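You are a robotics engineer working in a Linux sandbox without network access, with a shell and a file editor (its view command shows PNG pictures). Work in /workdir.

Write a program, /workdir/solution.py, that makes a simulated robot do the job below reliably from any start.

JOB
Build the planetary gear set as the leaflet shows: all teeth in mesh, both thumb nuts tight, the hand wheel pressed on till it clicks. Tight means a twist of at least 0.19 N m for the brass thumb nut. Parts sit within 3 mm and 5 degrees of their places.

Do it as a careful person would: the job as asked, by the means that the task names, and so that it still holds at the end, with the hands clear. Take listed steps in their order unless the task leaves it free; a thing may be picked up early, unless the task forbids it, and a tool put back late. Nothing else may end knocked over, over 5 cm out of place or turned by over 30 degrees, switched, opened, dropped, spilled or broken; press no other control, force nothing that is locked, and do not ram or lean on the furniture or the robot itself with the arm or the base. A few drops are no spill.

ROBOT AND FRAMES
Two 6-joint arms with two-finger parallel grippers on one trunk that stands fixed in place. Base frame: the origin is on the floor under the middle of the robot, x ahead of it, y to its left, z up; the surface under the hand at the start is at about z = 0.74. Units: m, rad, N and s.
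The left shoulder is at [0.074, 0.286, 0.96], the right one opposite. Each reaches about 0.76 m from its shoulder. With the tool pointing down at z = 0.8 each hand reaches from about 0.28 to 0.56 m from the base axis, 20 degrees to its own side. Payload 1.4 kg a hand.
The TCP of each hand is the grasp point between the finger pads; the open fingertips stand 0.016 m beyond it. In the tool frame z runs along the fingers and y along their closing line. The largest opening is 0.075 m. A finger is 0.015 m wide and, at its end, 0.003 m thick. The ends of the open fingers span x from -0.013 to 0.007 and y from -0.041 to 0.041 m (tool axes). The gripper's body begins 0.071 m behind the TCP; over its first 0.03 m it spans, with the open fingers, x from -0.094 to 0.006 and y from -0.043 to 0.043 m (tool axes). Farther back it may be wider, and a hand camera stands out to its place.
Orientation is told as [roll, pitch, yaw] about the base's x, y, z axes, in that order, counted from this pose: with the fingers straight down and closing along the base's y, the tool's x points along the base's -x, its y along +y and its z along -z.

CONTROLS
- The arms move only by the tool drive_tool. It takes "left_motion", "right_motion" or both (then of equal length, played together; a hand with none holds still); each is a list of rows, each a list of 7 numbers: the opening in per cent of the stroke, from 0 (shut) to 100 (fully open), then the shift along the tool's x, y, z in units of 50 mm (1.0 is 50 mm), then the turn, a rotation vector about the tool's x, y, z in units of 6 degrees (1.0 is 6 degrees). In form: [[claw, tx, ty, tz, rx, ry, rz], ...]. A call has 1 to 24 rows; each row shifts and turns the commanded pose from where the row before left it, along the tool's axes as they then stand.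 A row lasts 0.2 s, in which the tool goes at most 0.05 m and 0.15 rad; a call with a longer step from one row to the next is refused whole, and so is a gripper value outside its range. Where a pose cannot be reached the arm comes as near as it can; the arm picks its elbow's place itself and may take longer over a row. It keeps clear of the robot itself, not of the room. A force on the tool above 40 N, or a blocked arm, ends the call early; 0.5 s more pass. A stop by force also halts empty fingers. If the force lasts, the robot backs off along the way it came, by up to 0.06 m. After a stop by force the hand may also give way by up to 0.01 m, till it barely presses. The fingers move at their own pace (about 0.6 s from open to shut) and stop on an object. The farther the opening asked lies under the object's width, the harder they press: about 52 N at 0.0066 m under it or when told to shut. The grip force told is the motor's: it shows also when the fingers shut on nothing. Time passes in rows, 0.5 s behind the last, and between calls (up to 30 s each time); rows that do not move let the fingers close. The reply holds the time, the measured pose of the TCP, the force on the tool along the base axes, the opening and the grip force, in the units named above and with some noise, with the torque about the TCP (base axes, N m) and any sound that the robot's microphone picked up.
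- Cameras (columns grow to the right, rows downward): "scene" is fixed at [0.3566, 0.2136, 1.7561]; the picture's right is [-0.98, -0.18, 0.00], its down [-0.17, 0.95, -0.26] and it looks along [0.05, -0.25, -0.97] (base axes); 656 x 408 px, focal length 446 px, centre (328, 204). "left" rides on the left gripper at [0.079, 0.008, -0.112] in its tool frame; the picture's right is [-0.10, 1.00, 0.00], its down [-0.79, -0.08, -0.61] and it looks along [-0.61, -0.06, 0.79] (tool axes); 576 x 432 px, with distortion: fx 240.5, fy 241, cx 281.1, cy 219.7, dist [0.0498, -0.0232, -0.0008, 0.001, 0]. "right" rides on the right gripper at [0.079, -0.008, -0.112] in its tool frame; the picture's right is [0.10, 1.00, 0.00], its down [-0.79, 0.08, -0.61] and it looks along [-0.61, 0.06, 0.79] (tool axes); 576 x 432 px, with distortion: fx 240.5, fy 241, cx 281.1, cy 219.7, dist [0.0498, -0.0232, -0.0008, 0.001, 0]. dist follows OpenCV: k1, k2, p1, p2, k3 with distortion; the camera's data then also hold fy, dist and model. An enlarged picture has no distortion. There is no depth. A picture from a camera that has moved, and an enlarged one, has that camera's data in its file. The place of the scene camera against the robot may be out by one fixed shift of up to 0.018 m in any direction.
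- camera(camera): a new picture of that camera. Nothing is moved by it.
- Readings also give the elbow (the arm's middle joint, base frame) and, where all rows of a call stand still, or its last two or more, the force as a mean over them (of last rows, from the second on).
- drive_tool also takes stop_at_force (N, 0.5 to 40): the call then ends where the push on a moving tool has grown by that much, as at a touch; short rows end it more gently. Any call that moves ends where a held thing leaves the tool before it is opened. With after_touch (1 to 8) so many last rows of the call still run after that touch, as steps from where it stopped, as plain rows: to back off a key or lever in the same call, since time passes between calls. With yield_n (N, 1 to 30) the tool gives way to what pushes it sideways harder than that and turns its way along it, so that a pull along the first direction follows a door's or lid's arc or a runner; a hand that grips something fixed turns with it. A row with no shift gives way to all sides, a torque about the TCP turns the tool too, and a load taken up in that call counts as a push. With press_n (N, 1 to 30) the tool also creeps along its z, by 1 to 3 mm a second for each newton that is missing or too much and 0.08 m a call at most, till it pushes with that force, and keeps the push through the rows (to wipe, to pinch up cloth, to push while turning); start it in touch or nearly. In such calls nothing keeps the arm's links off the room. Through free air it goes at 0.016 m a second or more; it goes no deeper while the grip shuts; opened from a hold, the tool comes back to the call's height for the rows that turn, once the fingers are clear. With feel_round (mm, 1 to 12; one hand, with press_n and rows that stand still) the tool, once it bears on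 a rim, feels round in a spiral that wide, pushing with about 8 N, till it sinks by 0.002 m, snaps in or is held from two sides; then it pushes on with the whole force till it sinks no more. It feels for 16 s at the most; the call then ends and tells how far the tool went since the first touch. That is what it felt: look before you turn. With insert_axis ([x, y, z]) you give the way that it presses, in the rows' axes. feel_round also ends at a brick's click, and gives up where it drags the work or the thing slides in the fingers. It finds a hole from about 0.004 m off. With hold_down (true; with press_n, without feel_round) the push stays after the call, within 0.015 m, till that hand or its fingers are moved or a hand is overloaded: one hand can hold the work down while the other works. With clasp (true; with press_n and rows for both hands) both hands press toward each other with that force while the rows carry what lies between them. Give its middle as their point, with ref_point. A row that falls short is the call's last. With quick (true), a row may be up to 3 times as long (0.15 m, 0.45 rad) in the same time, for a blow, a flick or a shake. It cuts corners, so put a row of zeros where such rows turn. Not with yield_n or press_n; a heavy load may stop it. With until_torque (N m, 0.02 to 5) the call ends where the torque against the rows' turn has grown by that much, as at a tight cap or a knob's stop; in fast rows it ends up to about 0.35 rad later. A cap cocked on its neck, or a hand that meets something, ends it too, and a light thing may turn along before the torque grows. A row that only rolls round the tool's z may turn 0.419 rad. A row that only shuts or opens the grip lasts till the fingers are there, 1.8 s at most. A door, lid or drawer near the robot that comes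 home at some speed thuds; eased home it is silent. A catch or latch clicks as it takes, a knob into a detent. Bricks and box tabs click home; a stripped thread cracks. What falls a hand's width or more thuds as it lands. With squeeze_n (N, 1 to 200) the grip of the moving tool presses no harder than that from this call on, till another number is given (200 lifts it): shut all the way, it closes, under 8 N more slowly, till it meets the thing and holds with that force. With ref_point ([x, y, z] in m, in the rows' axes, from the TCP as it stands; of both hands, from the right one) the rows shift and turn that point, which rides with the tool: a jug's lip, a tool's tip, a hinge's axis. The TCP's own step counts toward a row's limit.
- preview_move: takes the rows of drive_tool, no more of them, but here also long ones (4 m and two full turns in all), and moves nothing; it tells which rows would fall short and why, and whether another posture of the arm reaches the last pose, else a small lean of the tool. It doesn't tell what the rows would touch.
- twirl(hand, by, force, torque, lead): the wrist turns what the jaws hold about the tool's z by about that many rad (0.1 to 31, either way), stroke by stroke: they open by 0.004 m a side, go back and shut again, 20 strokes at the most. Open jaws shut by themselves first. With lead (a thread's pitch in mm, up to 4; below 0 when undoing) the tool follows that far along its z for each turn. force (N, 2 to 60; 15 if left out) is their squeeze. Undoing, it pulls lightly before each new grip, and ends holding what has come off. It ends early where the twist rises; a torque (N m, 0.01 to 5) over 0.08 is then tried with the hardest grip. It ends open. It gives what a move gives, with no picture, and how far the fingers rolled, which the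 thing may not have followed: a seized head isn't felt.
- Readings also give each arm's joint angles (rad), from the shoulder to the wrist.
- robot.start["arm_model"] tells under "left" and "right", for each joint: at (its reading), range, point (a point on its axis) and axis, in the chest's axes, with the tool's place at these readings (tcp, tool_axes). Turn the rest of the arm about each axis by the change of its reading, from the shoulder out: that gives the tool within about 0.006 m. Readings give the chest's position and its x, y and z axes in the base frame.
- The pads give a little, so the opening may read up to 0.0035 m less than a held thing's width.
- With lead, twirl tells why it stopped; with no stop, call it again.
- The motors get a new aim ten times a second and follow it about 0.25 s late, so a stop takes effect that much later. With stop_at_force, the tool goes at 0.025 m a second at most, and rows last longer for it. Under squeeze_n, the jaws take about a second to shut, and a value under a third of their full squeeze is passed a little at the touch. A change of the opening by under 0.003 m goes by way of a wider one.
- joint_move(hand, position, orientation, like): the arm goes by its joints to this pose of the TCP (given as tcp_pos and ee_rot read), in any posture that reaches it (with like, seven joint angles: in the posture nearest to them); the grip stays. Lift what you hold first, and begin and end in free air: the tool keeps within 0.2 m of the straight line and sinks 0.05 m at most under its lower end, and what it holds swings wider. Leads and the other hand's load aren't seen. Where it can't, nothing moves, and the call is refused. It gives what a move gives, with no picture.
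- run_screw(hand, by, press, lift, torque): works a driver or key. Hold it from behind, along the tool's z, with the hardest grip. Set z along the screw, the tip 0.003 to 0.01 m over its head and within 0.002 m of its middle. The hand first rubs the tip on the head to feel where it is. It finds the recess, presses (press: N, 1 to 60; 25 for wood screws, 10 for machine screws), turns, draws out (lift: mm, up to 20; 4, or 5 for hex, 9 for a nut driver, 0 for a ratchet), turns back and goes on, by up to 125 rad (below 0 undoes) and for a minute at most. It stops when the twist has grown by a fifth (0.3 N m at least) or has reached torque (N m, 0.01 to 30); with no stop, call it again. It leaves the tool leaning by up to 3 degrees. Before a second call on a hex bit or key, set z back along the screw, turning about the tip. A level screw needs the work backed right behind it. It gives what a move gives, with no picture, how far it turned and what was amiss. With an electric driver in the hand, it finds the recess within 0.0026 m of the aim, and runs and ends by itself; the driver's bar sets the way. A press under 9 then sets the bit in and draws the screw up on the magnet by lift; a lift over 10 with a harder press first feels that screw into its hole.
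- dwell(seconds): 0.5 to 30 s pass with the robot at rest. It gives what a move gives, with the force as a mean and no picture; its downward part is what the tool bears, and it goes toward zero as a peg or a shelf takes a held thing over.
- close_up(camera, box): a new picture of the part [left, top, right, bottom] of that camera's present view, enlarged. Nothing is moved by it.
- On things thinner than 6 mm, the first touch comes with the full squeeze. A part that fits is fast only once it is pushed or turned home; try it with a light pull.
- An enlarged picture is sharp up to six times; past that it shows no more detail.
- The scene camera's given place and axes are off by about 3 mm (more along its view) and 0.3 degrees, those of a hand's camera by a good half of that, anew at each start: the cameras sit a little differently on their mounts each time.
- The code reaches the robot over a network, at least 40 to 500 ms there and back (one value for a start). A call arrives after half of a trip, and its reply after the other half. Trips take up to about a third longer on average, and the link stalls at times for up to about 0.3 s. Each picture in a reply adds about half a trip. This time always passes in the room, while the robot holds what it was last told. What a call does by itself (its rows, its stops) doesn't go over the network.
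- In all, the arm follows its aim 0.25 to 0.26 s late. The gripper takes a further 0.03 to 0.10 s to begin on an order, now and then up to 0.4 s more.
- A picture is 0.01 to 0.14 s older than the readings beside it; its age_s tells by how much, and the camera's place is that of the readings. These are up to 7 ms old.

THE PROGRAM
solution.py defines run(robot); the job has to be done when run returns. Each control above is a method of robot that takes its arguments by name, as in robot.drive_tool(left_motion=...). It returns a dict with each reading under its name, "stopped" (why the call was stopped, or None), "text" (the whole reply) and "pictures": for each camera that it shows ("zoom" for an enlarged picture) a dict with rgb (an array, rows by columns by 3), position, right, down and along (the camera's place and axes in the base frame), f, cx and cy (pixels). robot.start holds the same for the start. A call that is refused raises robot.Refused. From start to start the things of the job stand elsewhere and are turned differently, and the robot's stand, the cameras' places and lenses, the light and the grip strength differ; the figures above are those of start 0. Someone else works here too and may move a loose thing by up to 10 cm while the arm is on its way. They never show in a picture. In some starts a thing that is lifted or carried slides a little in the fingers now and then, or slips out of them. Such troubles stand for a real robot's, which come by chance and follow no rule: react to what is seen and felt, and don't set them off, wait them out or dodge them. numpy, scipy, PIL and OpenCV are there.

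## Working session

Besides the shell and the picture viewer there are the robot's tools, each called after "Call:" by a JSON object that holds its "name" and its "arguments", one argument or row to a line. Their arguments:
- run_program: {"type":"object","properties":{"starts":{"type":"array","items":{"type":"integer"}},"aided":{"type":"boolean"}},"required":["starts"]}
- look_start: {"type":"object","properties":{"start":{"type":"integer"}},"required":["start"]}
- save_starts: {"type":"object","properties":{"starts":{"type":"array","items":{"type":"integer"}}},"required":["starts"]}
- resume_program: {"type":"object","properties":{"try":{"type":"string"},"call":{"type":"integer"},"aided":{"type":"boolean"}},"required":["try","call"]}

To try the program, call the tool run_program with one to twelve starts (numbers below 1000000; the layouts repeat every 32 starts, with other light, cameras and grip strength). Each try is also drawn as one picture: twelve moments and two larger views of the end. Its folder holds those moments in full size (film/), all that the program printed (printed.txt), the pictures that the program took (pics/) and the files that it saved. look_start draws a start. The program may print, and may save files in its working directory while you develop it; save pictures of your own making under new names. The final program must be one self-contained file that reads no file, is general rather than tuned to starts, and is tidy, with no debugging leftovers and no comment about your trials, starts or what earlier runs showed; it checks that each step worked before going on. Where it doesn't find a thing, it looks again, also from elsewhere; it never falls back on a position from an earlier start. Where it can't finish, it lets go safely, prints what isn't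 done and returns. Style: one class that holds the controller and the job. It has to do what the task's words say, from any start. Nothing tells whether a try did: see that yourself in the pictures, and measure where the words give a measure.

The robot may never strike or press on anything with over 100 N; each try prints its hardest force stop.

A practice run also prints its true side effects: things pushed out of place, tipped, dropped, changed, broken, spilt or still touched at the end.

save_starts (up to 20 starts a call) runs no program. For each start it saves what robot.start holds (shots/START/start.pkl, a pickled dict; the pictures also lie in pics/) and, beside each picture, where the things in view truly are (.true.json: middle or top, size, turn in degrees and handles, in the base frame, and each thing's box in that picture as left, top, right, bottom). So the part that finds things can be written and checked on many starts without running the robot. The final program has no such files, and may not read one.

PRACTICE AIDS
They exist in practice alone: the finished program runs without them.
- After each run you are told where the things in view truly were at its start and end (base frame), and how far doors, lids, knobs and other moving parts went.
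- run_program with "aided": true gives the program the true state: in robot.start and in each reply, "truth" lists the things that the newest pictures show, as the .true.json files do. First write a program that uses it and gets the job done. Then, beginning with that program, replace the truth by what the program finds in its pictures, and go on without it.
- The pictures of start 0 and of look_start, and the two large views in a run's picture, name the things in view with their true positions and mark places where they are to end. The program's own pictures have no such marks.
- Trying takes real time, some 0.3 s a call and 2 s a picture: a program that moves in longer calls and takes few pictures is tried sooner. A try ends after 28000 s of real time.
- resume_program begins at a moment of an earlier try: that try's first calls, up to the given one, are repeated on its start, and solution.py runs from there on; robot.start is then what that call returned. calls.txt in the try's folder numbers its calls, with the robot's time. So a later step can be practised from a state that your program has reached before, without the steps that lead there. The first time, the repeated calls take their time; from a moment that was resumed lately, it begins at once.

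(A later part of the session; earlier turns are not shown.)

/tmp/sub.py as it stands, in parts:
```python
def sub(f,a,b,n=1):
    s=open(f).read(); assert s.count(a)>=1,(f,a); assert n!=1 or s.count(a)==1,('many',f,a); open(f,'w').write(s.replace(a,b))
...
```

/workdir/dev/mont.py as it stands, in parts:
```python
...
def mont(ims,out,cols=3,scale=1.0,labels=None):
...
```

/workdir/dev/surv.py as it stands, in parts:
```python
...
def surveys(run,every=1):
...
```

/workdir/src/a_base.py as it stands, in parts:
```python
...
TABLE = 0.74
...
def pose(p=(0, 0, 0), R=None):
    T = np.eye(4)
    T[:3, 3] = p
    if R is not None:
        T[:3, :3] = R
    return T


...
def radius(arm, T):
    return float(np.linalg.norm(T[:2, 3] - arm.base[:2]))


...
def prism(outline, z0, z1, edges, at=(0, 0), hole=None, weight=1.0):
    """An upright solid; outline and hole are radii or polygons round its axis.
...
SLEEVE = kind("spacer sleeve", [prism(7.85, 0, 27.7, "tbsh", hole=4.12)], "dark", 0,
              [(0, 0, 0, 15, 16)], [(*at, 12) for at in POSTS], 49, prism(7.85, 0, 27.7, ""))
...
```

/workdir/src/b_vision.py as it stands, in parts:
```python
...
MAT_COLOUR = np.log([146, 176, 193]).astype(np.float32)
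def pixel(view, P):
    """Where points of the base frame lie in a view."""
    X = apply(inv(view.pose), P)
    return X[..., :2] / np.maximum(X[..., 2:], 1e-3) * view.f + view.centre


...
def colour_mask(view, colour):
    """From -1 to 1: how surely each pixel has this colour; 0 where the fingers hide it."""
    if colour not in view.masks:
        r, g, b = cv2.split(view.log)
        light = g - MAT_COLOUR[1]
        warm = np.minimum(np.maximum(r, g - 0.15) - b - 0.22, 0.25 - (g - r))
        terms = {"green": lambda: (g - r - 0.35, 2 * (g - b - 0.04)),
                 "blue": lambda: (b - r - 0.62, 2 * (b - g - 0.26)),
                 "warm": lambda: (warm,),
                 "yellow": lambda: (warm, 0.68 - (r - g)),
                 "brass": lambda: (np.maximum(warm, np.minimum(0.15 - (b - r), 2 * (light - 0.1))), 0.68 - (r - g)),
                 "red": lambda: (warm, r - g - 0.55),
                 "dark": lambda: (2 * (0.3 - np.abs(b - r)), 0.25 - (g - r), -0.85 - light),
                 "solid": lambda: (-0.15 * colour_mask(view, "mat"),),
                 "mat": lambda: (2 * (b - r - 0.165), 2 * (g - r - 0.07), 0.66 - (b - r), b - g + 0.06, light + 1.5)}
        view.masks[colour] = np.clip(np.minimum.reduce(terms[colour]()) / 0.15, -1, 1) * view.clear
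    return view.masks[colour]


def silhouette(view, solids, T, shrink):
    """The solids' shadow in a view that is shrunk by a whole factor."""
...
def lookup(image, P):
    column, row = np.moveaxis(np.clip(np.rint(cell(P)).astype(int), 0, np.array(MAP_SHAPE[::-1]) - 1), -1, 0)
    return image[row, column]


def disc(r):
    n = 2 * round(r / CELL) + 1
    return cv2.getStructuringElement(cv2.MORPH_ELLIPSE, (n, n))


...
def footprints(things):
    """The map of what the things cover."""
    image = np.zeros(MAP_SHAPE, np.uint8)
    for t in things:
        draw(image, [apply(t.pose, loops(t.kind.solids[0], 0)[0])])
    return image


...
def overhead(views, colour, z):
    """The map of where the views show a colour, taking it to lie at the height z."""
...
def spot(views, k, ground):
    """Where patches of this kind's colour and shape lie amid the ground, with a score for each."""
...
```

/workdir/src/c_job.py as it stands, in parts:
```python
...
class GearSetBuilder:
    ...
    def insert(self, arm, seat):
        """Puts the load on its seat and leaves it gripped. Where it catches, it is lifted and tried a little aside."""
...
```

```bash
cd /workdir; cat dev/surv.py; cat src/d_dev.py; cat dev/vw.py; cat dev/show.py; cat dev/sub.py; diff /tmp/b_old.py src/b_vision.py
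```

```text
"""Replays the surveys of runs and compares the finds with the truth."""
import sys,re; sys.path.insert(0,'/workdir/dev')
from vw import *
import vw
def surveys(run,every=1):
    d=rundir(run); TR=[json.loads(l) for l in open(d+'/truth.txt')]; F=sorted(glob.glob(d+'/pics/*.json'),key=lambda f:int(f.split('/')[-1].split('_')[0])); F=[f for f in F if not f.endswith('true.json') and not f.split('/')[-1].startswith('000')]
    assert len(F)==len(TR),(len(F),len(TR))
    at={t[0]:i for i,t in enumerate(TR)}; st=None; k=0
    for l in open(d+'/log.txt'):
        if l.startswith('STATE'): st=int(l.split()[1])
        m=re.match(r'\[(\d+)-(\d+)\] survey',l)
        if m and st:
            k+=1
            if k%every: continue
            s=state(run,st); n=int(m[2]); views=[]; things={}
            for c in (n-2,n-1,n):
                f=F[at[c]]; j=json.load(open(f)); rgb=cv2.imread(f[:-4]+'png')[...,::-1].copy()
                v=make_view({**j,'rgb':rgb},raised(camera_pose(j),s.scene.lift),s.scene.cast); v.rgb=rgb; views.append(v)
                t=TR[at[c]][2]
                for x in (t if isinstance(t,list) else t['things']): things[(x['name'],tuple(x['centre']))]=x
            yield n,s,views,list(things.values())
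def score(run,every=3):
    out=[]
    for n,s,views,T in surveys(run,every):
        mat=cv2.morphologyEx(overhead(views,"mat",TABLE),cv2.MORPH_OPEN,disc(0.003)); plate=footprints([s.plate])
        P=[t for t in T if t['name']=='gear plate']
        if not P: continue
        off=np.array(P[0]['centre'][:2])-s.plate.pose[:2,3]
        for k in [PLATE]+LEAFLET_ORDER:
            true=[np.array(t['centre'][:2])-off for t in T if k.name in t['name'] and (k is PLATE or t['centre'][2]<0.74+k.height/2+0.005)]
            if not true: continue
            fs=spot(views,k,mat if k is PLATE else mat|plate); used=set()
            for p in true:
                d=[np.linalg.norm(f.pose[:2,3]-p) for f in fs]
                if d and min(d)<0.035: i=int(np.argmin(d)); used.add(i); out.append((run,n,k.name,'hit',fs[i].score,d[i]*1e3))
                else: out.append((run,n,k.name,'miss',0,0))
            for i,f in enumerate(fs):
                if i not in used and not lookup(plate,f.pose[:3,3]) and not any(np.linalg.norm(f.pose[:2,3]+off-t['centre'][:2])<0.02 for t in T) and min(radius(a,f.pose) for a in s.arms)<0.78: out.append((run,n,k.name,'false',f.score,0))
    return out
def report(R):
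    for k in [PLATE]+LEAFLET_ORDER:
        H=np.array([r[4:] for r in R if r[2]==k.name and r[3]=='hit']); Fa=[r[4] for r in R if r[2]==k.name and r[3]=='false']; M=[r[0] for r in R if r[2]==k.name and r[3]=='miss']
        print(k.name.ljust(14),len(H),'score min/5/50',np.percentile(H[:,0],[0,5,50]).round(2).tolist(),'err 50/95/max',np.percentile(H[:,1],[50,95,100]).round(1).tolist(),'false',len(Fa),np.round(sorted(Fa)[-3:],2).tolist(),'miss',len(M),sorted(set(M)))
if __name__=='__main__':
    report([r for run in sys.argv[1:] for r in score(run)])

# ======================================================================== DEV
import json as _json, pickle as _pk, sys as _sys, os as _os, time as _time, traceback as _tb, glob as _glob
np.set_printoptions(precision=1, suppress=True, linewidth=200)
_KINDS = [PLATE] + LEAFLET_ORDER + [HOOK]
class _P(_pk.Pickler):
    def persistent_id(s, o):
        for i, k in enumerate(_KINDS):
            if o is k or (isinstance(o, Record) and getattr(o, 'name', 0) == 'plate' and i == 0): return i
class _U(_pk.Unpickler):
    def persistent_load(s, i): return _KINDS[i]
def _mm(T): return f"({T[0,3]*1e3:.1f} {T[1,3]*1e3:.1f} {T[2,3]*1e3:.1f} yaw {heading(T)/DEG:.1f} lean {lean(T)/DEG:.1f})"
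_DEV = Record(truth=None, n=0, views=[], times={}, last=[])
_find, _fit, _make_view = find, fit, make_view
def make_view(picture, T, cast):
    v = _make_view(picture, T, cast); v.n = _DEV.n; v.cast = cast; v.pic = {k: x for k, x in picture.items() if k != 'rgb'}; return v
def _logview(tag, view, args):
    _os.makedirs('v', exist_ok=True)
    with open(f'v/{view.n:03d}_{len(_DEV.views)}.pkl', 'wb') as f:
        _P(f).dump(dict(tag=tag, n=view.n, pic=view.pic, pose=view.pose, cast=view.cast, clear=np.packbits(view.clear > 0.5), shape=view.clear.shape, args=args))
    _DEV.views.append(0)
def find(view, thing, sigma, reach, others=()):
    r = _find(view, thing, sigma, reach, others); angles = None
    _logview('find', view, (thing, sigma, reach, angles, others, r))
    D = inv(thing.pose) @ r.pose
    print(f"   [{view.n}] {thing.kind.name} {r.share:.2f}/{r.count} d {(r.pose-thing.pose)[:3,3]*1e3} r {rotvec(D)/DEG} at {_mm(r.pose)}{_true(r)}")
    return r
def fit(view, k, guess, sigma, *a, **kw):
    r = _fit(view, k, guess, sigma, *a, **kw)
    if sigma[0] == 0.5: _DEV.last = (_DEV.last + [f"{r.share:.2f}/{r.shown}"])[-5:]
    return r
def _true(r):
    try:
        c = apply(r.pose, [0, 0, r.kind.height / 2]); L = _DEV.truth if isinstance(_DEV.truth, list) else _DEV.truth['things']
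        t = min((t for t in L if r.kind.name in t['name']), key=lambda t: np.linalg.norm(c - t['centre']))
        return f" TRUE {(t['centre'] - c) * 1e3} tilt {t['tilt']}"
    except Exception: return ''
class Dev(GearSetBuilder):
    def call(self, tool, **a):
        _DEV.n += 1
        t0, c0 = _time.time(), self.state.get('clock', 0)
        r = GearSetBuilder.call(self, tool, **a)
        e = _DEV.times.setdefault(tool, [0, 0, 0]); e[0] += 1; e[1] += _time.time() - t0; e[2] += self.state.get('clock', 0) - c0
        t = r.get('text', '')
        if r.get('truth') and r.get('pictures'):
            _DEV.truth = r['truth']
            with open('truth.txt', 'a') as f: print(_json.dumps([_DEV.n, r.get('clock'), r['truth']]), file=f)
        if r.get('stopped') or any(w in t.lower() for w in ('sound', 'hear', 'click', 'thud', 'crack', 'short')): print(f"   [{_DEV.n}] !! {r.get('stopped')} | {[l for l in t.splitlines() if not l.startswith(('left_', 'right_', 'clock', 'chest'))]}")
        return r
    def save(self):
        with open(f'state_{_DEV.n:04d}.pkl', 'wb') as f:
            d = {k: v for k, v in self.__dict__.items() if k != 'robot' and not callable(v)}
            d['state'] = {k: v for k, v in d['state'].items() if k != 'pictures'}
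            d['room'] = None if self.room is None else self.room.astype(np.float16)
            _P(f).dump(d)
    @classmethod
    def load(cls, robot, path):
        self = cls.__new__(cls); self.__dict__.update(_U(open(path, 'rb')).load()); self.robot = robot
        if self.room is not None: self.room = self.room.astype(np.float32)
        for a in self.arms: a.adrift = getattr(a, 'adrift', False)
        for k, v in GearSetBuilder(robot).__dict__.items() if 'scene' in robot.start.get('pictures', {}) and 'left' in robot.start['pictures'] else (): self.__dict__.setdefault(k, v)
        _DEV.n = int(path[-8:-4]); return self
def _trace(name, show=lambda s, r, *a, **k: ''):
    f = getattr(GearSetBuilder, name)
    def g(self, *a, **k):
        t0 = _time.process_time(); n0 = _DEV.n
        r = f(self, *a, **k)
        print(f"[{n0}-{_DEV.n}] {name} {show(self, r, *a, **k)} cpu {_time.process_time()-t0:.1f}", flush=True); return r
    setattr(Dev, name, g)
_trace('survey', lambda s, r: _mm(s.plate.pose) + ' ' + ' '.join(f"{p.kind.name[:2]}({p.pose[0,3]*1e3:.0f},{p.pose[1,3]*1e3:.0f}|{p.score:.2f})" for p in s.loose))
_trace('calibrate_arm', lambda s, r, a: f"{a.name} base {a.errors[:3]*1e3} {a.errors[3:6]/DEG} q {a.errors[6:12]/DEG} sag {a.errors[12:15]/DEG} cam {a.errors[15:18]*1e3} {a.errors[18:]/DEG}")
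_trace('pick', lambda s, r, p, t: f"{p.kind.name} {r.arm.name} tilt {180-lean(r.grasp)/DEG:.0f} cost {r.cost:.1f} w {s.width(r.arm)*1e3:.1f}")
_trace('settle', lambda s, r, a, T, **k: f"err {(s.where(a)-T)[:3,3]*1e3} {turn_between(s.where(a),T)/DEG:.1f} lead {s.lead(a)*1e3}")
_trace('lower', lambda s, r, a, T, *x, **k: f"{r} err {(s.where(a)-T)[:3,3]*1e3} {turn_between(s.where(a),T)/DEG:.1f} lead {s.lead(a)*1e3} F {s.state[a.name+'_contact_force']}")
_trace('plan_stroke', lambda s, r, n: f"{s.trial} n {len(r[1])} r {radius(r[0], s.nut_place(n))*1e3:.0f}")
_trace('sits', lambda s, r, a, n: f"{n.kind.name} {r} {_DEV.last}")
_trace('stroke', lambda s, r, a, n, k, **_: f"{r} z {(s.where(a)-s.plate.pose@n.seat)[2,3]*1e3:.1f} est {(n.pose-n.seat)[2,3]*1e3:.1f} M {s.state[a.name+'_moment']} F {s.state[a.name+'_contact_force']}")
_trace('descend', lambda s, r, a, T, h: f"err {(s.where(a)-raised(T,h[-1]*MM))[:3,3]*1e3} {turn_between(s.where(a),T)/DEG:.1f} lead {s.lead(a)*1e3}")
_trace('insert', lambda s, r, a, seat: f"{a.load.kind.name} {a.load.key} elbow {joints_for(a,s.where(a))[2]:.2f} t {s.state['clock']}")
_trace('press_home', lambda s, r, a, c: f"F {s.state[a.name+'_contact_force']} w {s.width(a)*1e3:.1f}")
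_trace('work_place', lambda s, r: _mm(r) + f" strain {s.strain(r):.2f}")
_trace('free_spot', lambda s, r, p, *a, **k: p.kind.name + ' ' + _mm(next(iter(r.values()))[1]))
_trace('drag', lambda s, r, t, k, d: f"{k.name} {d*1e3} {_mm(t.pose)}")
def run(robot):
    out, _sys.stdout = _sys.stdout, open('log.txt', 'w', buffering=1)
    cfg = {}
    exec(open('/workdir/src/cfg.py').read(), globals(), cfg)
    d = Dev.load(robot, cfg['STATE']) if cfg.get('STATE') else Dev(robot)
    t0 = _time.time()
    try: cfg['main'](d)
    except Exception: _tb.print_exc(file=_sys.stdout); raise
    finally: _sys.stdout = out; print('fitted', len(d.fitted), 'troubles', d.troubles, 'MB', __import__('resource').getrusage(0).ru_maxrss // 1024, 'TIMES', {k: np.round(v).tolist() for k, v in _DEV.times.items()}, 'cpu', round(_time.process_time()), 'wall', round(_time.time() - t0), _time.strftime('%H:%M:%S', _time.gmtime(t0)))
import sys, glob, json, pickle, os
sys.path.insert(0,'/workdir/dev')
from mont import mont
exec(open('/workdir/src/a_base.py').read()+open('/workdir/src/b_vision.py').read()+open('/workdir/src/c_job.py').read())
np.set_printoptions(precision=1, suppress=True, linewidth=200)
KINDS=[PLATE]+LEAFLET_ORDER+[HOOK]
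class U(pickle.Unpickler):
    def persistent_load(s,i): return KINDS[i]
def rundir(run):
    r,_,s=str(run).partition(':'); return glob.glob(f'/workdir/runs/{int(r):03d}_start{s or "*"}')[0]
_idx={}
def picture(run,pic):
    d=rundir(run)
    if d not in _idx: _idx[d]=[(f,json.load(open(f))) for f in sorted(glob.glob(d+'/pics/*_zoom.json'))]
    def dist(j): return abs(j['cx']-pic['cx'])+abs(j['cy']-pic['cy'])+abs(j['f']-pic['f'])+1e4*np.abs(np.array(j['position'])-pic['position']).sum()+1e4*np.abs(np.array(j['right'])-pic['right']).sum()+100*abs(j.get('age_s',0)-pic.get('age_s',0))
    f,j=min(_idx[d],key=lambda a:dist(a[1]))
    return cv2.imread(f[:-4]+'png')[...,::-1].copy()
def load(run,call,k=0):
    f=sorted(glob.glob(f'{rundir(run)}/v/{int(call):03d}_*.pkl'),key=lambda f:int(f.split('_')[-1][:-4]))[k]
    d=U(open(f,'rb')).load()
    rgb=picture(run,d['pic'])
    v=make_view({**d['pic'],'rgb':rgb},d['pose'],d['cast']); v.rgb=rgb
    v.clear=np.unpackbits(d['clear'])[:d['shape'][0]*d['shape'][1]].reshape(d['shape']).astype(np.float32)
    return v,d['args']
def state(run,n):
    s=GearSetBuilder.__new__(GearSetBuilder); s.__dict__.update(U(open(f'{rundir(run)}/state_{int(n):04d}.pkl','rb')).load())
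    if s.room is not None: s.room=s.room.astype(np.float32)
    return s
def overlay(view,solids,T,scale=1.0,others=(),o=None,reach=0.4,mask=None):
    if o is None:
        o=cv2.resize(cv2.cvtColor(view.rgb,cv2.COLOR_RGB2BGR),None,fx=scale,fy=scale,interpolation=cv2.INTER_CUBIC)
        cs,_=cv2.findContours(np.uint8(cv2.resize(view.clear,None,fx=scale,fy=scale)<0.5),cv2.RETR_LIST,cv2.CHAIN_APPROX_SIMPLE); cv2.drawContours(o,cs,-1,(0,255,255),1)
    m=measure(view,solids,T,reach*MM,mask,others)
    if m is None: return o
    for q,f,d,sc in zip(m.uv,m.found,m.miss,m.scale):
        cv2.circle(o,tuple(np.int32(((q+0.5)*scale-0.5)*16)),12,(255,255,255) if (f>0.1 and abs(d)<2.2*np.hypot(1e-4,0.35/sc)) else (255,0,255),-1,16,4)
    return o
def mm(T): return f"({T[0,3]*1e3:.1f} {T[1,3]*1e3:.1f} {T[2,3]*1e3:.1f} yaw {heading(T)/DEG:.1f} lean {lean(T)/DEG:.1f})"
def shape_fit(views,Ts,make,g,free,reaches=(0.8,0.6,0.5,0.4,0.4),others=None,sig=(5,5,0.05,0.1,0.1,10),Gs=None):
    g=dict(g); Ts=list(Ts); n=len(views); T0=list(Gs or Ts); others=others or [()]*n
    K=1/(np.array(sig)*np.repeat([MM,DEG],3))**2
    for reach in reaches:
        model=make(g); alts=[make({**g,k:g[k]+0.001}) for k in free]; D=[]
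        for v,T,G,o in zip(views,Ts,T0,others):
            m=measure(v,model,T,reach*MM,None,o); eye=apply(inv(T),v.pose[:3,3]); P=contour(model,eye)[0]
            idx=np.array([np.argmin(((P-p)**2).sum(1)) for p in m.P])
            B=np.array([((Pa[idx]-m.P)*m.normal).sum(1)/0.001 if len(Pa:=contour(a,eye)[0])==len(P) else 0*m.miss for a in alts]).T
            b=inv(T)@G; D.append((np.c_[m.normal,np.cross(m.P,m.normal),B],m,np.r_[b[:3,3],rotvec(b)]))
        x=np.zeros(6*n+len(free))
        for it in range(6):
            H=np.diag(np.r_[np.tile(K,n),np.ones(len(free))*4.]); bb=np.r_[np.concatenate([K*d[2] for d in D]),np.zeros(len(free))]; rs=[]
            for i,(J,m,_) in enumerate(D):
                I=np.r_[6*i:6*i+6,6*n:len(x)]; r=m.miss-J@x[I]
                w=m.found*m.weight/(1+(r/(0.5*reach*MM))**2)**2/(1e-4)**2/8; rs.append(np.abs(r[m.found>0.3]))
                H[np.ix_(I,I)]+=J.T@(J*w[:,None]); bb[I]+=J.T@(w*m.miss)
            x=np.linalg.solve(H,bb)
        Ts=[T@twist(x[6*i:6*i+6]) for i,T in enumerate(Ts)]
        for k,v in zip(free,x[6*n:]): g[k]+=v
    sd=np.sqrt(np.diag(np.linalg.inv(H)))[6*n:]
    print('median res mm',np.round(np.median(np.concatenate(rs))*1e3,3),' '.join(f'{k}={g[k]:.2f}({s:.2f})' for k,s in zip(free,sd)))
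    return Ts,g
def on_table(v,T,z=TABLE):
    e=v.pose[:3,3]; p=T[:3,3]; return level(pose(e+(p-e)*(z-e[2])/(p[2]-e[2]),T[:3,:3]))
if __name__=='__main__':
    run,cols,scale=sys.argv[1],int(sys.argv[2]),float(sys.argv[3]); ims=[]; labs=[]
    for a in sys.argv[4:]:
        c,_,k=a.partition('.'); v,(thing,sigma,reach,angles,others,r)=load(run,c,int(k or 0))
        ims.append(overlay(v,r.kind.solids,r.pose,scale,others)); labs.append(f'{a} {r.share:.2f}/{r.count}')
    mont(ims,'/workdir/pics/m.png',cols,1.0,labs)
"""show.py COLS SCALE run:start/call[.k] ..."""
import sys; sys.path.insert(0,'/workdir/dev')
from vw import *
cols,scale=int(sys.argv[1]),float(sys.argv[2]); ims=[]; labs=[]
for a in sys.argv[3:]:
    run,_,c=a.partition('/'); c,_,k=c.partition('.'); v,(thing,sigma,reach,angles,others,r)=load(run,c,int(k or 0))
    ims.append(overlay(v,r.kind.solids,r.pose,scale,others)); labs.append(f'{a} {r.share:.2f}/{r.count}')
mont(ims,'/workdir/pics/m.png',cols,1.0,labs)
def sub(f,a,b,n=1):
    s=open(f).read(); assert s.count(a)>=1,(f,a); assert n!=1 or s.count(a)==1,('many',f,a); open(f,'w').write(s.replace(a,b))
A,B,C,D=['/workdir/src/%s.py'%n for n in('a_base','b_vision','c_job','d_dev')]
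253c253
<     mask = overhead(views, k.colour, TABLE + (k.outline.z0 + k.outline.z1) / 2)
---
>     mask = overhead(views, k.colour, TABLE + k.outline.z0) & overhead(views, k.colour, TABLE + k.outline.z1)
```

```bash
cd /workdir; cat > /tmp/sl.py <<'EOF'
import sys; sys.path.insert(0,'/workdir/dev')
from surv import *
import surv
RUNS="25:6 25:39 25:42 25:14 25:15 25:32 25:36 25:41 25:45 25:66 25:69 25:75 24:1 24:34 24:35 24:37 24:8 24:43 24:12".split()
V=[(0,27.7),(4,24),(4,18),(8,20),(6,14),(10,18),(13.8,13.9)]
out={v:[] for v in V}
for run in RUNS:
    for n,s,views,T in surveys(run,4):
        mat=cv2.morphologyEx(overhead(views,"mat",TABLE),cv2.MORPH_OPEN,disc(0.003)); plate=footprints([s.plate])
        P=[t for t in T if t['name']=='gear plate']
        if not P: continue
        off=np.array(P[0]['centre'][:2])-s.plate.pose[:2,3]
        k=SLEEVE
        true=[np.array(t['centre'][:2])-off for t in T if k.name in t['name'] and (t['centre'][2]<0.74+k.height/2+0.005)]
        if not true: continue
        for v in V:
            k.outline=prism(7.85,*v,"")
            fs=spot(views,k,mat|plate); used=set()
            for p in true:
                d=[np.linalg.norm(f.pose[:2,3]-p) for f in fs]
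                if d and min(d)<0.035: i=int(np.argmin(d)); used.add(i); out[v].append(('hit',fs[i].score,d[i]*1e3,run))
                else: out[v].append(('miss',0,0,run))
            for i,f in enumerate(fs):
                if i not in used and not lookup(plate,f.pose[:3,3]) and not any(np.linalg.norm(f.pose[:2,3]+off-t['centre'][:2])<0.02 for t in T) and min(radius(a,f.pose) for a in s.arms)<0.78: out[v].append(('false',f.score,0,run))
for v in V:
    R=out[v]; H=np.array([r[1:3] for r in R if r[0]=='hit']); Fa=[r[1] for r in R if r[0]=='false']; M=[r[3] for r in R if r[0]=='miss']
    print(v,len(H),'score',np.percentile(H[:,0],[0,5,50]).round(2).tolist(),'err',np.percentile(H[:,1],[50,95,100]).round(1).tolist(),'false',len(Fa),np.round(sorted(Fa)[-3:],2).tolist(),'miss',len(M),sorted(set(M)))
EOF
time python3 /tmp/sl.py
```

```text
(0, 27.7) 42 score [0.46, 0.47, 0.56] err [1.4, 3.0, 3.5] false 7 [0.54, 0.55, 0.56] miss 59 ['24:12', '24:34', '24:37', '24:43', '24:8', '25:14', '25:32', '25:36', '25:41', '25:45', '25:6', '25:66', '25:69', '25:75']
(4, 24) 81 score [0.46, 0.47, 0.61] err [1.7, 3.7, 4.2] false 8 [0.56, 0.58, 0.61] miss 20 ['24:12', '24:34', '24:37', '25:14', '25:45', '25:75']
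(4, 18) 90 score [0.47, 0.55, 0.66] err [2.3, 6.6, 9.3] false 11 [0.57, 0.57, 0.79] miss 11 ['24:37', '25:75']
(8, 20) 92 score [0.46, 0.55, 0.66] err [1.9, 5.0, 9.5] false 7 [0.58, 0.59, 0.59] miss 9 ['24:37', '25:75']
(6, 14) 94 score [0.5, 0.52, 0.71] err [2.4, 7.5, 9.9] false 10 [0.65, 0.81, 0.82] miss 7 ['24:37', '25:75']
(10, 18) 95 score [0.47, 0.53, 0.71] err [1.9, 5.7, 6.7] false 8 [0.57, 0.57, 0.57] miss 6 ['25:75']
(13.8, 13.9) 95 score [0.53, 0.58, 0.8] err [2.0, 7.1, 13.5] false 18 [0.8, 0.81, 0.81] miss 6 ['25:75']
real	0m54.142s
user	0m43.595s
sys	0m1.830s
```

```bash
cd /workdir; cat dev/mont.py; cat > /tmp/sl2.py <<'EOF'
import sys; sys.path.insert(0,'/workdir/dev')
from surv import *
ims=[];labs=[]
for run in "25:75 24:37 25:14 25:45 24:12 24:34".split():
    for n,s,views,T in surveys(run,4):
        P=[t for t in T if t['name']=='gear plate']
        off=np.array(P[0]['centre'][:2])-s.plate.pose[:2,3]
        for t in T:
            if 'sleeve' in t['name']:
                p=np.r_[np.array(t['centre'][:2])-off,0.754]
                for v in views:
                    uv=pixel(v,p)
                    if (uv>25).all() and (uv<v.size-25).all():
                        x,y=np.int32(uv); a=v.rgb[y-24:y+24,x-24:x+24,::-1]; m=np.uint8(127+127*colour_mask(v,'dark'))[y-24:y+24,x-24:x+24]
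                        ims.append(cv2.resize(np.hstack([a,cv2.cvtColor(m,8)]),None,fx=3,fy=3,interpolation=0)); labs.append(f"{run} {p[0]*1e3:.0f} {p[1]*1e3:.0f}"); break
        break
mont(ims,'/workdir/pics/m.png',4,1.0,labs)
EOF
python3 /tmp/sl2.py
```

```text
import sys, cv2, numpy as np, glob
def mont(ims,out,cols=3,scale=1.0,labels=None):
    h=max(i.shape[0] for i in ims); w=max(i.shape[1] for i in ims)
    rows=(len(ims)+cols-1)//cols
    M=np.zeros((rows*h,cols*w,3),np.uint8)
    for k,i in enumerate(ims):
        i=i.copy()
        if labels: cv2.putText(i,str(labels[k]),(5,22),0,0.7,(0,255,255),2)
        M[k//cols*h:k//cols*h+i.shape[0],k%cols*w:k%cols*w+i.shape[1]]=i
    if scale!=1: M=cv2.resize(M,None,fx=scale,fy=scale,interpolation=cv2.INTER_AREA)
    cv2.imwrite(out,M)
if __name__=='__main__':
    run=glob.glob(f'/workdir/runs/{int(sys.argv[1]):03d}_*')[0]
    cols=int(sys.argv[2]); scale=float(sys.argv[3])
    fs=[sorted(glob.glob(f'{run}/pics/{int(a):03d}_*.png'))[0] for a in sys.argv[4:]]
    mont([cv2.imread(f) for f in fs],'/workdir/pics/m.png',cols,scale,[f.split('/')[-1][:-4] for f in fs])
```

View /workdir/pics/m.png

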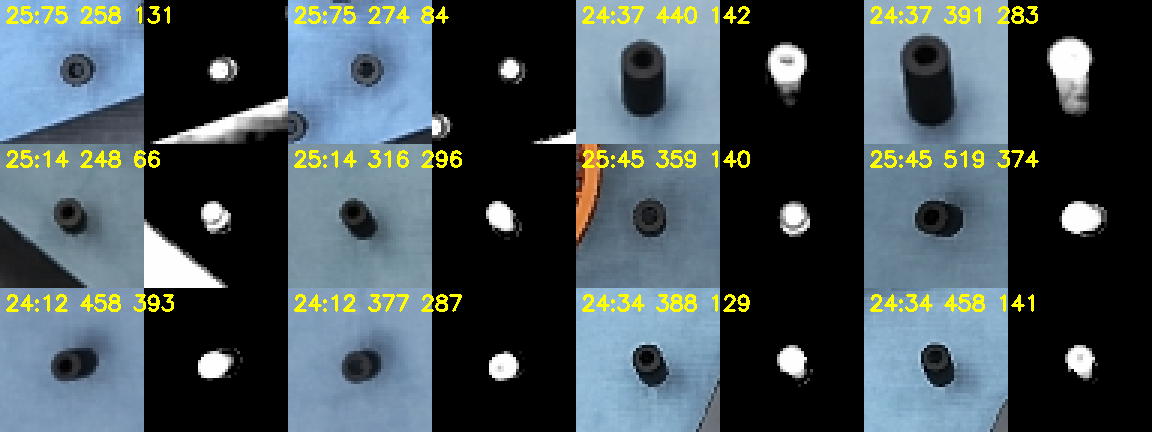

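```bash
cd /workdir; cat > /tmp/sl3.py <<'EOF'
import sys; sys.path.insert(0,'/workdir/dev')
from surv import *
np.set_printoptions(precision=2)
RUNS="25:6 25:39 25:42 25:14 25:15 25:32 25:36 25:41 25:45 25:66 25:69 25:75 24:1 24:34 24:35 24:37 24:8 24:43 24:12".split()
for run in RUNS:
    for n,s,views,T in surveys(run,4):
        P=[t for t in T if t['name']=='gear plate']
        off=np.array(P[0]['centre'][:2])-s.plate.pose[:2,3]
        C=[]
        for t in T:
            if 'sleeve' in t['name']:
                p=np.r_[np.array(t['centre'][:2])-off,0.74]
                for v in views:
                    uv=pixel(v,p)
                    if (uv>25).all() and (uv<v.size-25).all():
                        sh=cv2.erode(silhouette(v,SLEEVE.solids,pose(p),1),np.ones((3,3),np.uint8))>0
                        C.append(v.log[sh]); break
        if not C: break
        C=np.vstack(C); r,g,b=C.T; light=g-MAT_COLOUR[1]
        v=views[1]; m=(colour_mask(v,'mat')>0.5); L=v.log[m][:,1]-MAT_COLOUR[1]
        print(run,'light',np.percentile(light,[10,50,90]),'b-r',np.percentile(b-r,[10,50,90]),'g-r',np.percentile(g-r,[10,50,90]),'| light of bluish',np.percentile(light[b-r>0.28],[10,50,90]) if (b-r>0.28).any() else '','| mat light',np.percentile(L,[0.5,5,50]))
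        break
EOF
python3 /tmp/sl3.py
```

```text
25:6 light [-2.25 -2.   -1.34] b-r [-0.04  0.14  0.37] g-r [-0.01  0.09  0.23] | light of bluish [-2.23 -1.8  -1.11] | mat light [-1.24 -0.45 -0.15]
25:39 light [-2.25 -2.05 -1.44] b-r [-0.08 -0.02  0.21] g-r [-0.06 -0.01  0.12] | light of bluish [-2.08 -1.55 -1.  ] | mat light [-0.84 -0.25  0.  ]
25:42 light [-1.23 -0.99 -0.57] b-r [0.03 0.1  0.24] g-r [0.03 0.08 0.16] | light of bluish  | mat light [-0.57 -0.27 -0.04]
25:14 light [-1.95 -1.3  -0.86] b-r [-0.02  0.14  0.35] g-r [0.   0.09 0.23] | light of bluish [-1.8  -1.3  -0.75] | mat light [-1.07 -0.4  -0.04]
25:15 light [-1.96 -1.2  -0.87] b-r [-0.04  0.04  0.31] g-r [-0.02  0.03  0.17] | light of bluish [-1.61 -1.5  -1.31] | mat light [-0.84 -0.29 -0.02]
25:32 light [-2.01 -1.52 -1.09] b-r [-0.02  0.17  0.37] g-r [-0.01  0.1   0.23] | light of bluish [-1.91 -1.64 -1.2 ] | mat light [-1.06 -0.26 -0.02]
25:36 light [-1.58 -1.21 -0.95] b-r [0.04 0.14 0.33] g-r [0.03 0.08 0.2 ] | light of bluish [-1.47 -1.12 -0.85] | mat light [-0.88 -0.26 -0.  ]
25:41 light [-2.1  -1.23 -0.64] b-r [0.03 0.09 0.31] g-r [0.02 0.07 0.2 ] | light of bluish [-1.68 -1.09 -0.21] | mat light [-1.18 -0.35 -0.09]
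25:45 light [-1.94 -1.24 -0.88] b-r [-0.03  0.06  0.3 ] g-r [-0.03  0.04  0.19] | light of bluish [-1.57 -1.45 -1.15] | mat light [-0.74 -0.25 -0.01]
25:66 light [-1.9  -1.45 -1.02] b-r [-0.03  0.11  0.32] g-r [-0.01  0.06  0.19] | light of bluish [-1.78 -1.64 -1.4 ] | mat light [-0.65 -0.27 -0.05]
25:69 light [-2.32 -2.05 -1.27] b-r [0.04 0.2  0.48] g-r [0.02 0.11 0.29] | light of bluish [-2.28 -1.82 -0.87] | mat light [-1.08 -0.32 -0.08]
25:75 light [-1.14 -0.74 -0.19] b-r [0.01 0.17 0.22] g-r [0.01 0.1  0.13] | light of bluish  | mat light [-0.61 -0.23 -0.04]
24:1 light [-1.73 -1.15 -0.89] b-r [-0.02  0.07  0.28] g-r [0.   0.05 0.18] | light of bluish [-1.47 -1.25 -0.91] | mat light [-0.76 -0.31 -0.05]
24:34 light [-1.9  -1.43 -0.94] b-r [-0.01  0.16  0.37] g-r [0.02 0.11 0.24] | light of bluish [-1.78 -1.64 -1.  ] | mat light [-1.11 -0.34 -0.03]
24:35 light [-2.12 -1.39 -0.98] b-r [-0.05  0.02  0.29] g-r [-0.03  0.02  0.17] | light of bluish [-1.56 -1.42 -1.06] | mat light [-0.6  -0.27 -0.04]
24:37 light [-2.26 -1.61 -0.29] b-r [0.13 0.31 0.44] g-r [0.07 0.19 0.26] | light of bluish [-2.22 -1.55 -0.19] | mat light [-1.04 -0.41 -0.15]
24:8 light [-1.9  -1.5  -1.06] b-r [0.02 0.17 0.42] g-r [0.01 0.09 0.25] | light of bluish [-1.76 -1.42 -0.76] | mat light [-0.85 -0.31 -0.04]
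24:43 light [-2.13 -1.59 -0.93] b-r [-0.07  0.11  0.28] g-r [-0.05  0.05  0.16] | light of bluish [-1.92 -1.56 -0.91] | mat light [-0.94 -0.37 -0.12]
24:12 light [-1.74 -1.24 -0.96] b-r [0.04 0.18 0.4 ] g-r [0.01 0.1  0.23] | light of bluish [-1.74 -1.48 -0.98] | mat light [-0.66 -0.24 -0.03]
```

```bash
cd /workdir; cat dev/bench.py; cat dev/chk.py | head -40; python3 - <<'EOF'
import sys; sys.path.insert(0,'dev')
from sub import *
sub(B,'''"dark": lambda: (2 * (0.3 - np.abs(b - r)), 0.25 - (g - r), -0.85 - light),''','''"dark": lambda: (np.maximum(np.minimum(2 * (0.29 - (b - r)), -0.6 - light), -1.1 - light),
                                  2 * (0.42 - np.abs(b - r - 0.12)), 0.33 - (g - r)),''')
EOF
sed -i 's/^V=.*/V=[(0,27.7),(4,24),(6,22),(8,20),(13.8,13.9)]/' /tmp/sl.py; python3 /tmp/sl.py; python3 /tmp/sl2.py
```

```text
import sys,time; sys.path.insert(0,'/workdir/dev')
from vw import *
def truths(run):
    return {n:(t if isinstance(t,list) else t['things']) for n,c,t in map(json.loads,open(rundir(run)+'/truth.txt'))}
def off(r,L):
    c=apply(r.pose,[0,0,r.kind.height/2]); L=[t for t in L if r.kind.name in t['name']]
    return (min(L,key=lambda t:np.linalg.norm(c-t['centre']))['centre']-c)*1e3 if L else np.full(3,np.nan)
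def views(run):
    for f in sorted(glob.glob(rundir(run)+'/v/*.pkl'),key=lambda f:int(f.split('_')[-1][:-4])):
        d=U(open(f,'rb')).load(); yield d['n'],d['args']
def replate(v,thing,sigma,reach,others):
    on=[o for o in others if o.pose[2,3]>TABLE+0.005]
    held=[o for o in on if not any(np.linalg.norm((thing.pose@s)[:3,3]-o.pose[:3,3])<0.007 and abs((thing.pose@s)[2,3]-o.pose[2,3])<0.0061 for s in o.kind.seats)]
    fitted=[o for o in on if not any(o is h for h in held)]
    k=plate_with([Record(kind=o.kind,pose=inv(thing.pose)@o.pose) for o in fitted])
    return find(v,Record(kind=k,pose=thing.pose),sigma,reach,[o for o in others if not any(o is f for f in fitted)]),fitted,held
if __name__=='__main__':
    what=sys.argv[1]
    for run in sys.argv[2:]:
        TR=truths(run)
        for n,(thing,sigma,reach,_,others,r) in views(run):
            if what=='plate' and thing.kind is PLATE and sigma[0]==8 and any(o.pose[2,3]>TABLE+0.005 and o.kind is RING for o in others):
                v,_=load(run,n); t0=time.process_time(); s,fitted,held=replate(v,thing,sigma,reach,others)
                print(run,n,len(fitted),[h.kind.name[:4] for h in held],f'old {r.share:.2f}/{r.count} {off(r,TR[n])} yaw {heading(r.pose)/DEG:.1f} | new {s.share:.2f}/{s.count} {off(s,TR[n])} yaw {heading(s.pose)/DEG:.1f} lean {lean(s.pose)/DEG:.1f} cpu {time.process_time()-t0:.1f}',flush=True)
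            if what=='sleeve' and thing.kind is SLEEVE:
                v,_=load(run,n); s=find(v,thing,sigma,reach,others)
                print(run,n,'held' if sigma[0]==2 else 'free',f'old {r.share:.2f}/{r.count} {off(r,TR[n])} | new {s.share:.2f}/{s.count} {off(s,TR[n])} d {(s.pose-thing.pose)[:3,3]*1e3} lean {lean(s.pose)/DEG:.1f}',flush=True)
"""Rebuilds the views of check_fitted from a run."""
import sys,re; sys.path.insert(0,'/workdir/dev')
from vw import *
def checks(run):
    d=rundir(run); L=open(d+'/log.txt').read().splitlines(); out=[]
    for i,l in enumerate(L):
        if l.startswith('   check') and not L[i-1].startswith('   check'):
            n=int(re.search(r'\[(\d+)\]',L[i-1])[1]); st=next((int(x.split()[1]) for x in L[i:] if x.startswith('STATE')),None)
            out.append((n,st))
    return out
def view_of(run,n,st):
    v,(thing,sigma,reach,angles,others,r)=load(run,n); s=state(run,st)
    idx=_idx[rundir(run)] if False else __import__('vw')._idx[rundir(run)]
    d=U(open(sorted(glob.glob(f'{rundir(run)}/v/{n:03d}_*.pkl'))[0],'rb')).load(); pic=d['pic']
    k=min(range(len(idx)),key=lambda k:abs(idx[k][1]['cx']-pic['cx'])+abs(idx[k][1]['f']-pic['f'])+1e4*np.abs(np.array(idx[k][1]['position'])-pic['position']).sum())
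    f,j=idx[k+1]; rgb=cv2.imread(f[:-4]+'png')[...,::-1].copy()
    w=make_view({**j,'rgb':rgb},v.pose,d['cast']); w.rgb=rgb
    u=np.dstack(np.meshgrid(np.arange(w.size[0]),np.arange(w.size[1]))); w.clear=sample(v.clear,(u-w.centre)/w.f*v.f+v.centre)
    return w,r,s,v
if __name__=='__main__':
    ims=[];labs=[]
    for a in sys.argv[2:]:
        for n,st in checks(a):
            s=state(a,st)
            if s.fitted[-1].kind.name.startswith(sys.argv[1]):
                w,r,s,v=view_of(a,n,st); p=s.on_plate(r)[-1]; c=pixel(w,apply(p.pose,[0,0,p.kind.height/2])); h=w.f*0.03/np.linalg.norm(w.pose[:3,3]-p.pose[:3,3])
                M=np.array([[120/h,0,120-c[0]*120/h],[0,120/h,120-c[1]*120/h]]); im=cv2.warpAffine(w.rgb[...,::-1].copy(),M,(240,240),flags=cv2.INTER_CUBIC)
                ims.append(np.uint8(255*(im/255.)**0.7)); labs.append(f'{a}/{n}')
    mont(ims,'/workdir/pics/m.png',8,1.0,labs)
(0, 27.7) 98 score [0.51, 0.56, 0.7] err [1.4, 4.0, 5.3] false 29 [0.71, 0.71, 0.71] miss 3 ['24:37']
(4, 24) 101 score [0.68, 0.7, 0.82] err [1.5, 3.7, 4.9] false 29 [0.84, 0.84, 0.86] miss 0 []
(6, 22) 101 score [0.72, 0.76, 0.85] err [1.5, 4.6, 7.1] false 31 [0.77, 0.77, 0.78] miss 0 []
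(8, 20) 101 score [0.65, 0.76, 0.88] err [1.5, 3.8, 4.8] false 15 [0.79, 0.79, 0.79] miss 0 []
(13.8, 13.9) 98 score [0.67, 0.74, 0.92] err [1.7, 6.5, 11.7] false 24 [0.78, 0.81, 0.81] miss 3 ['25:39']
```

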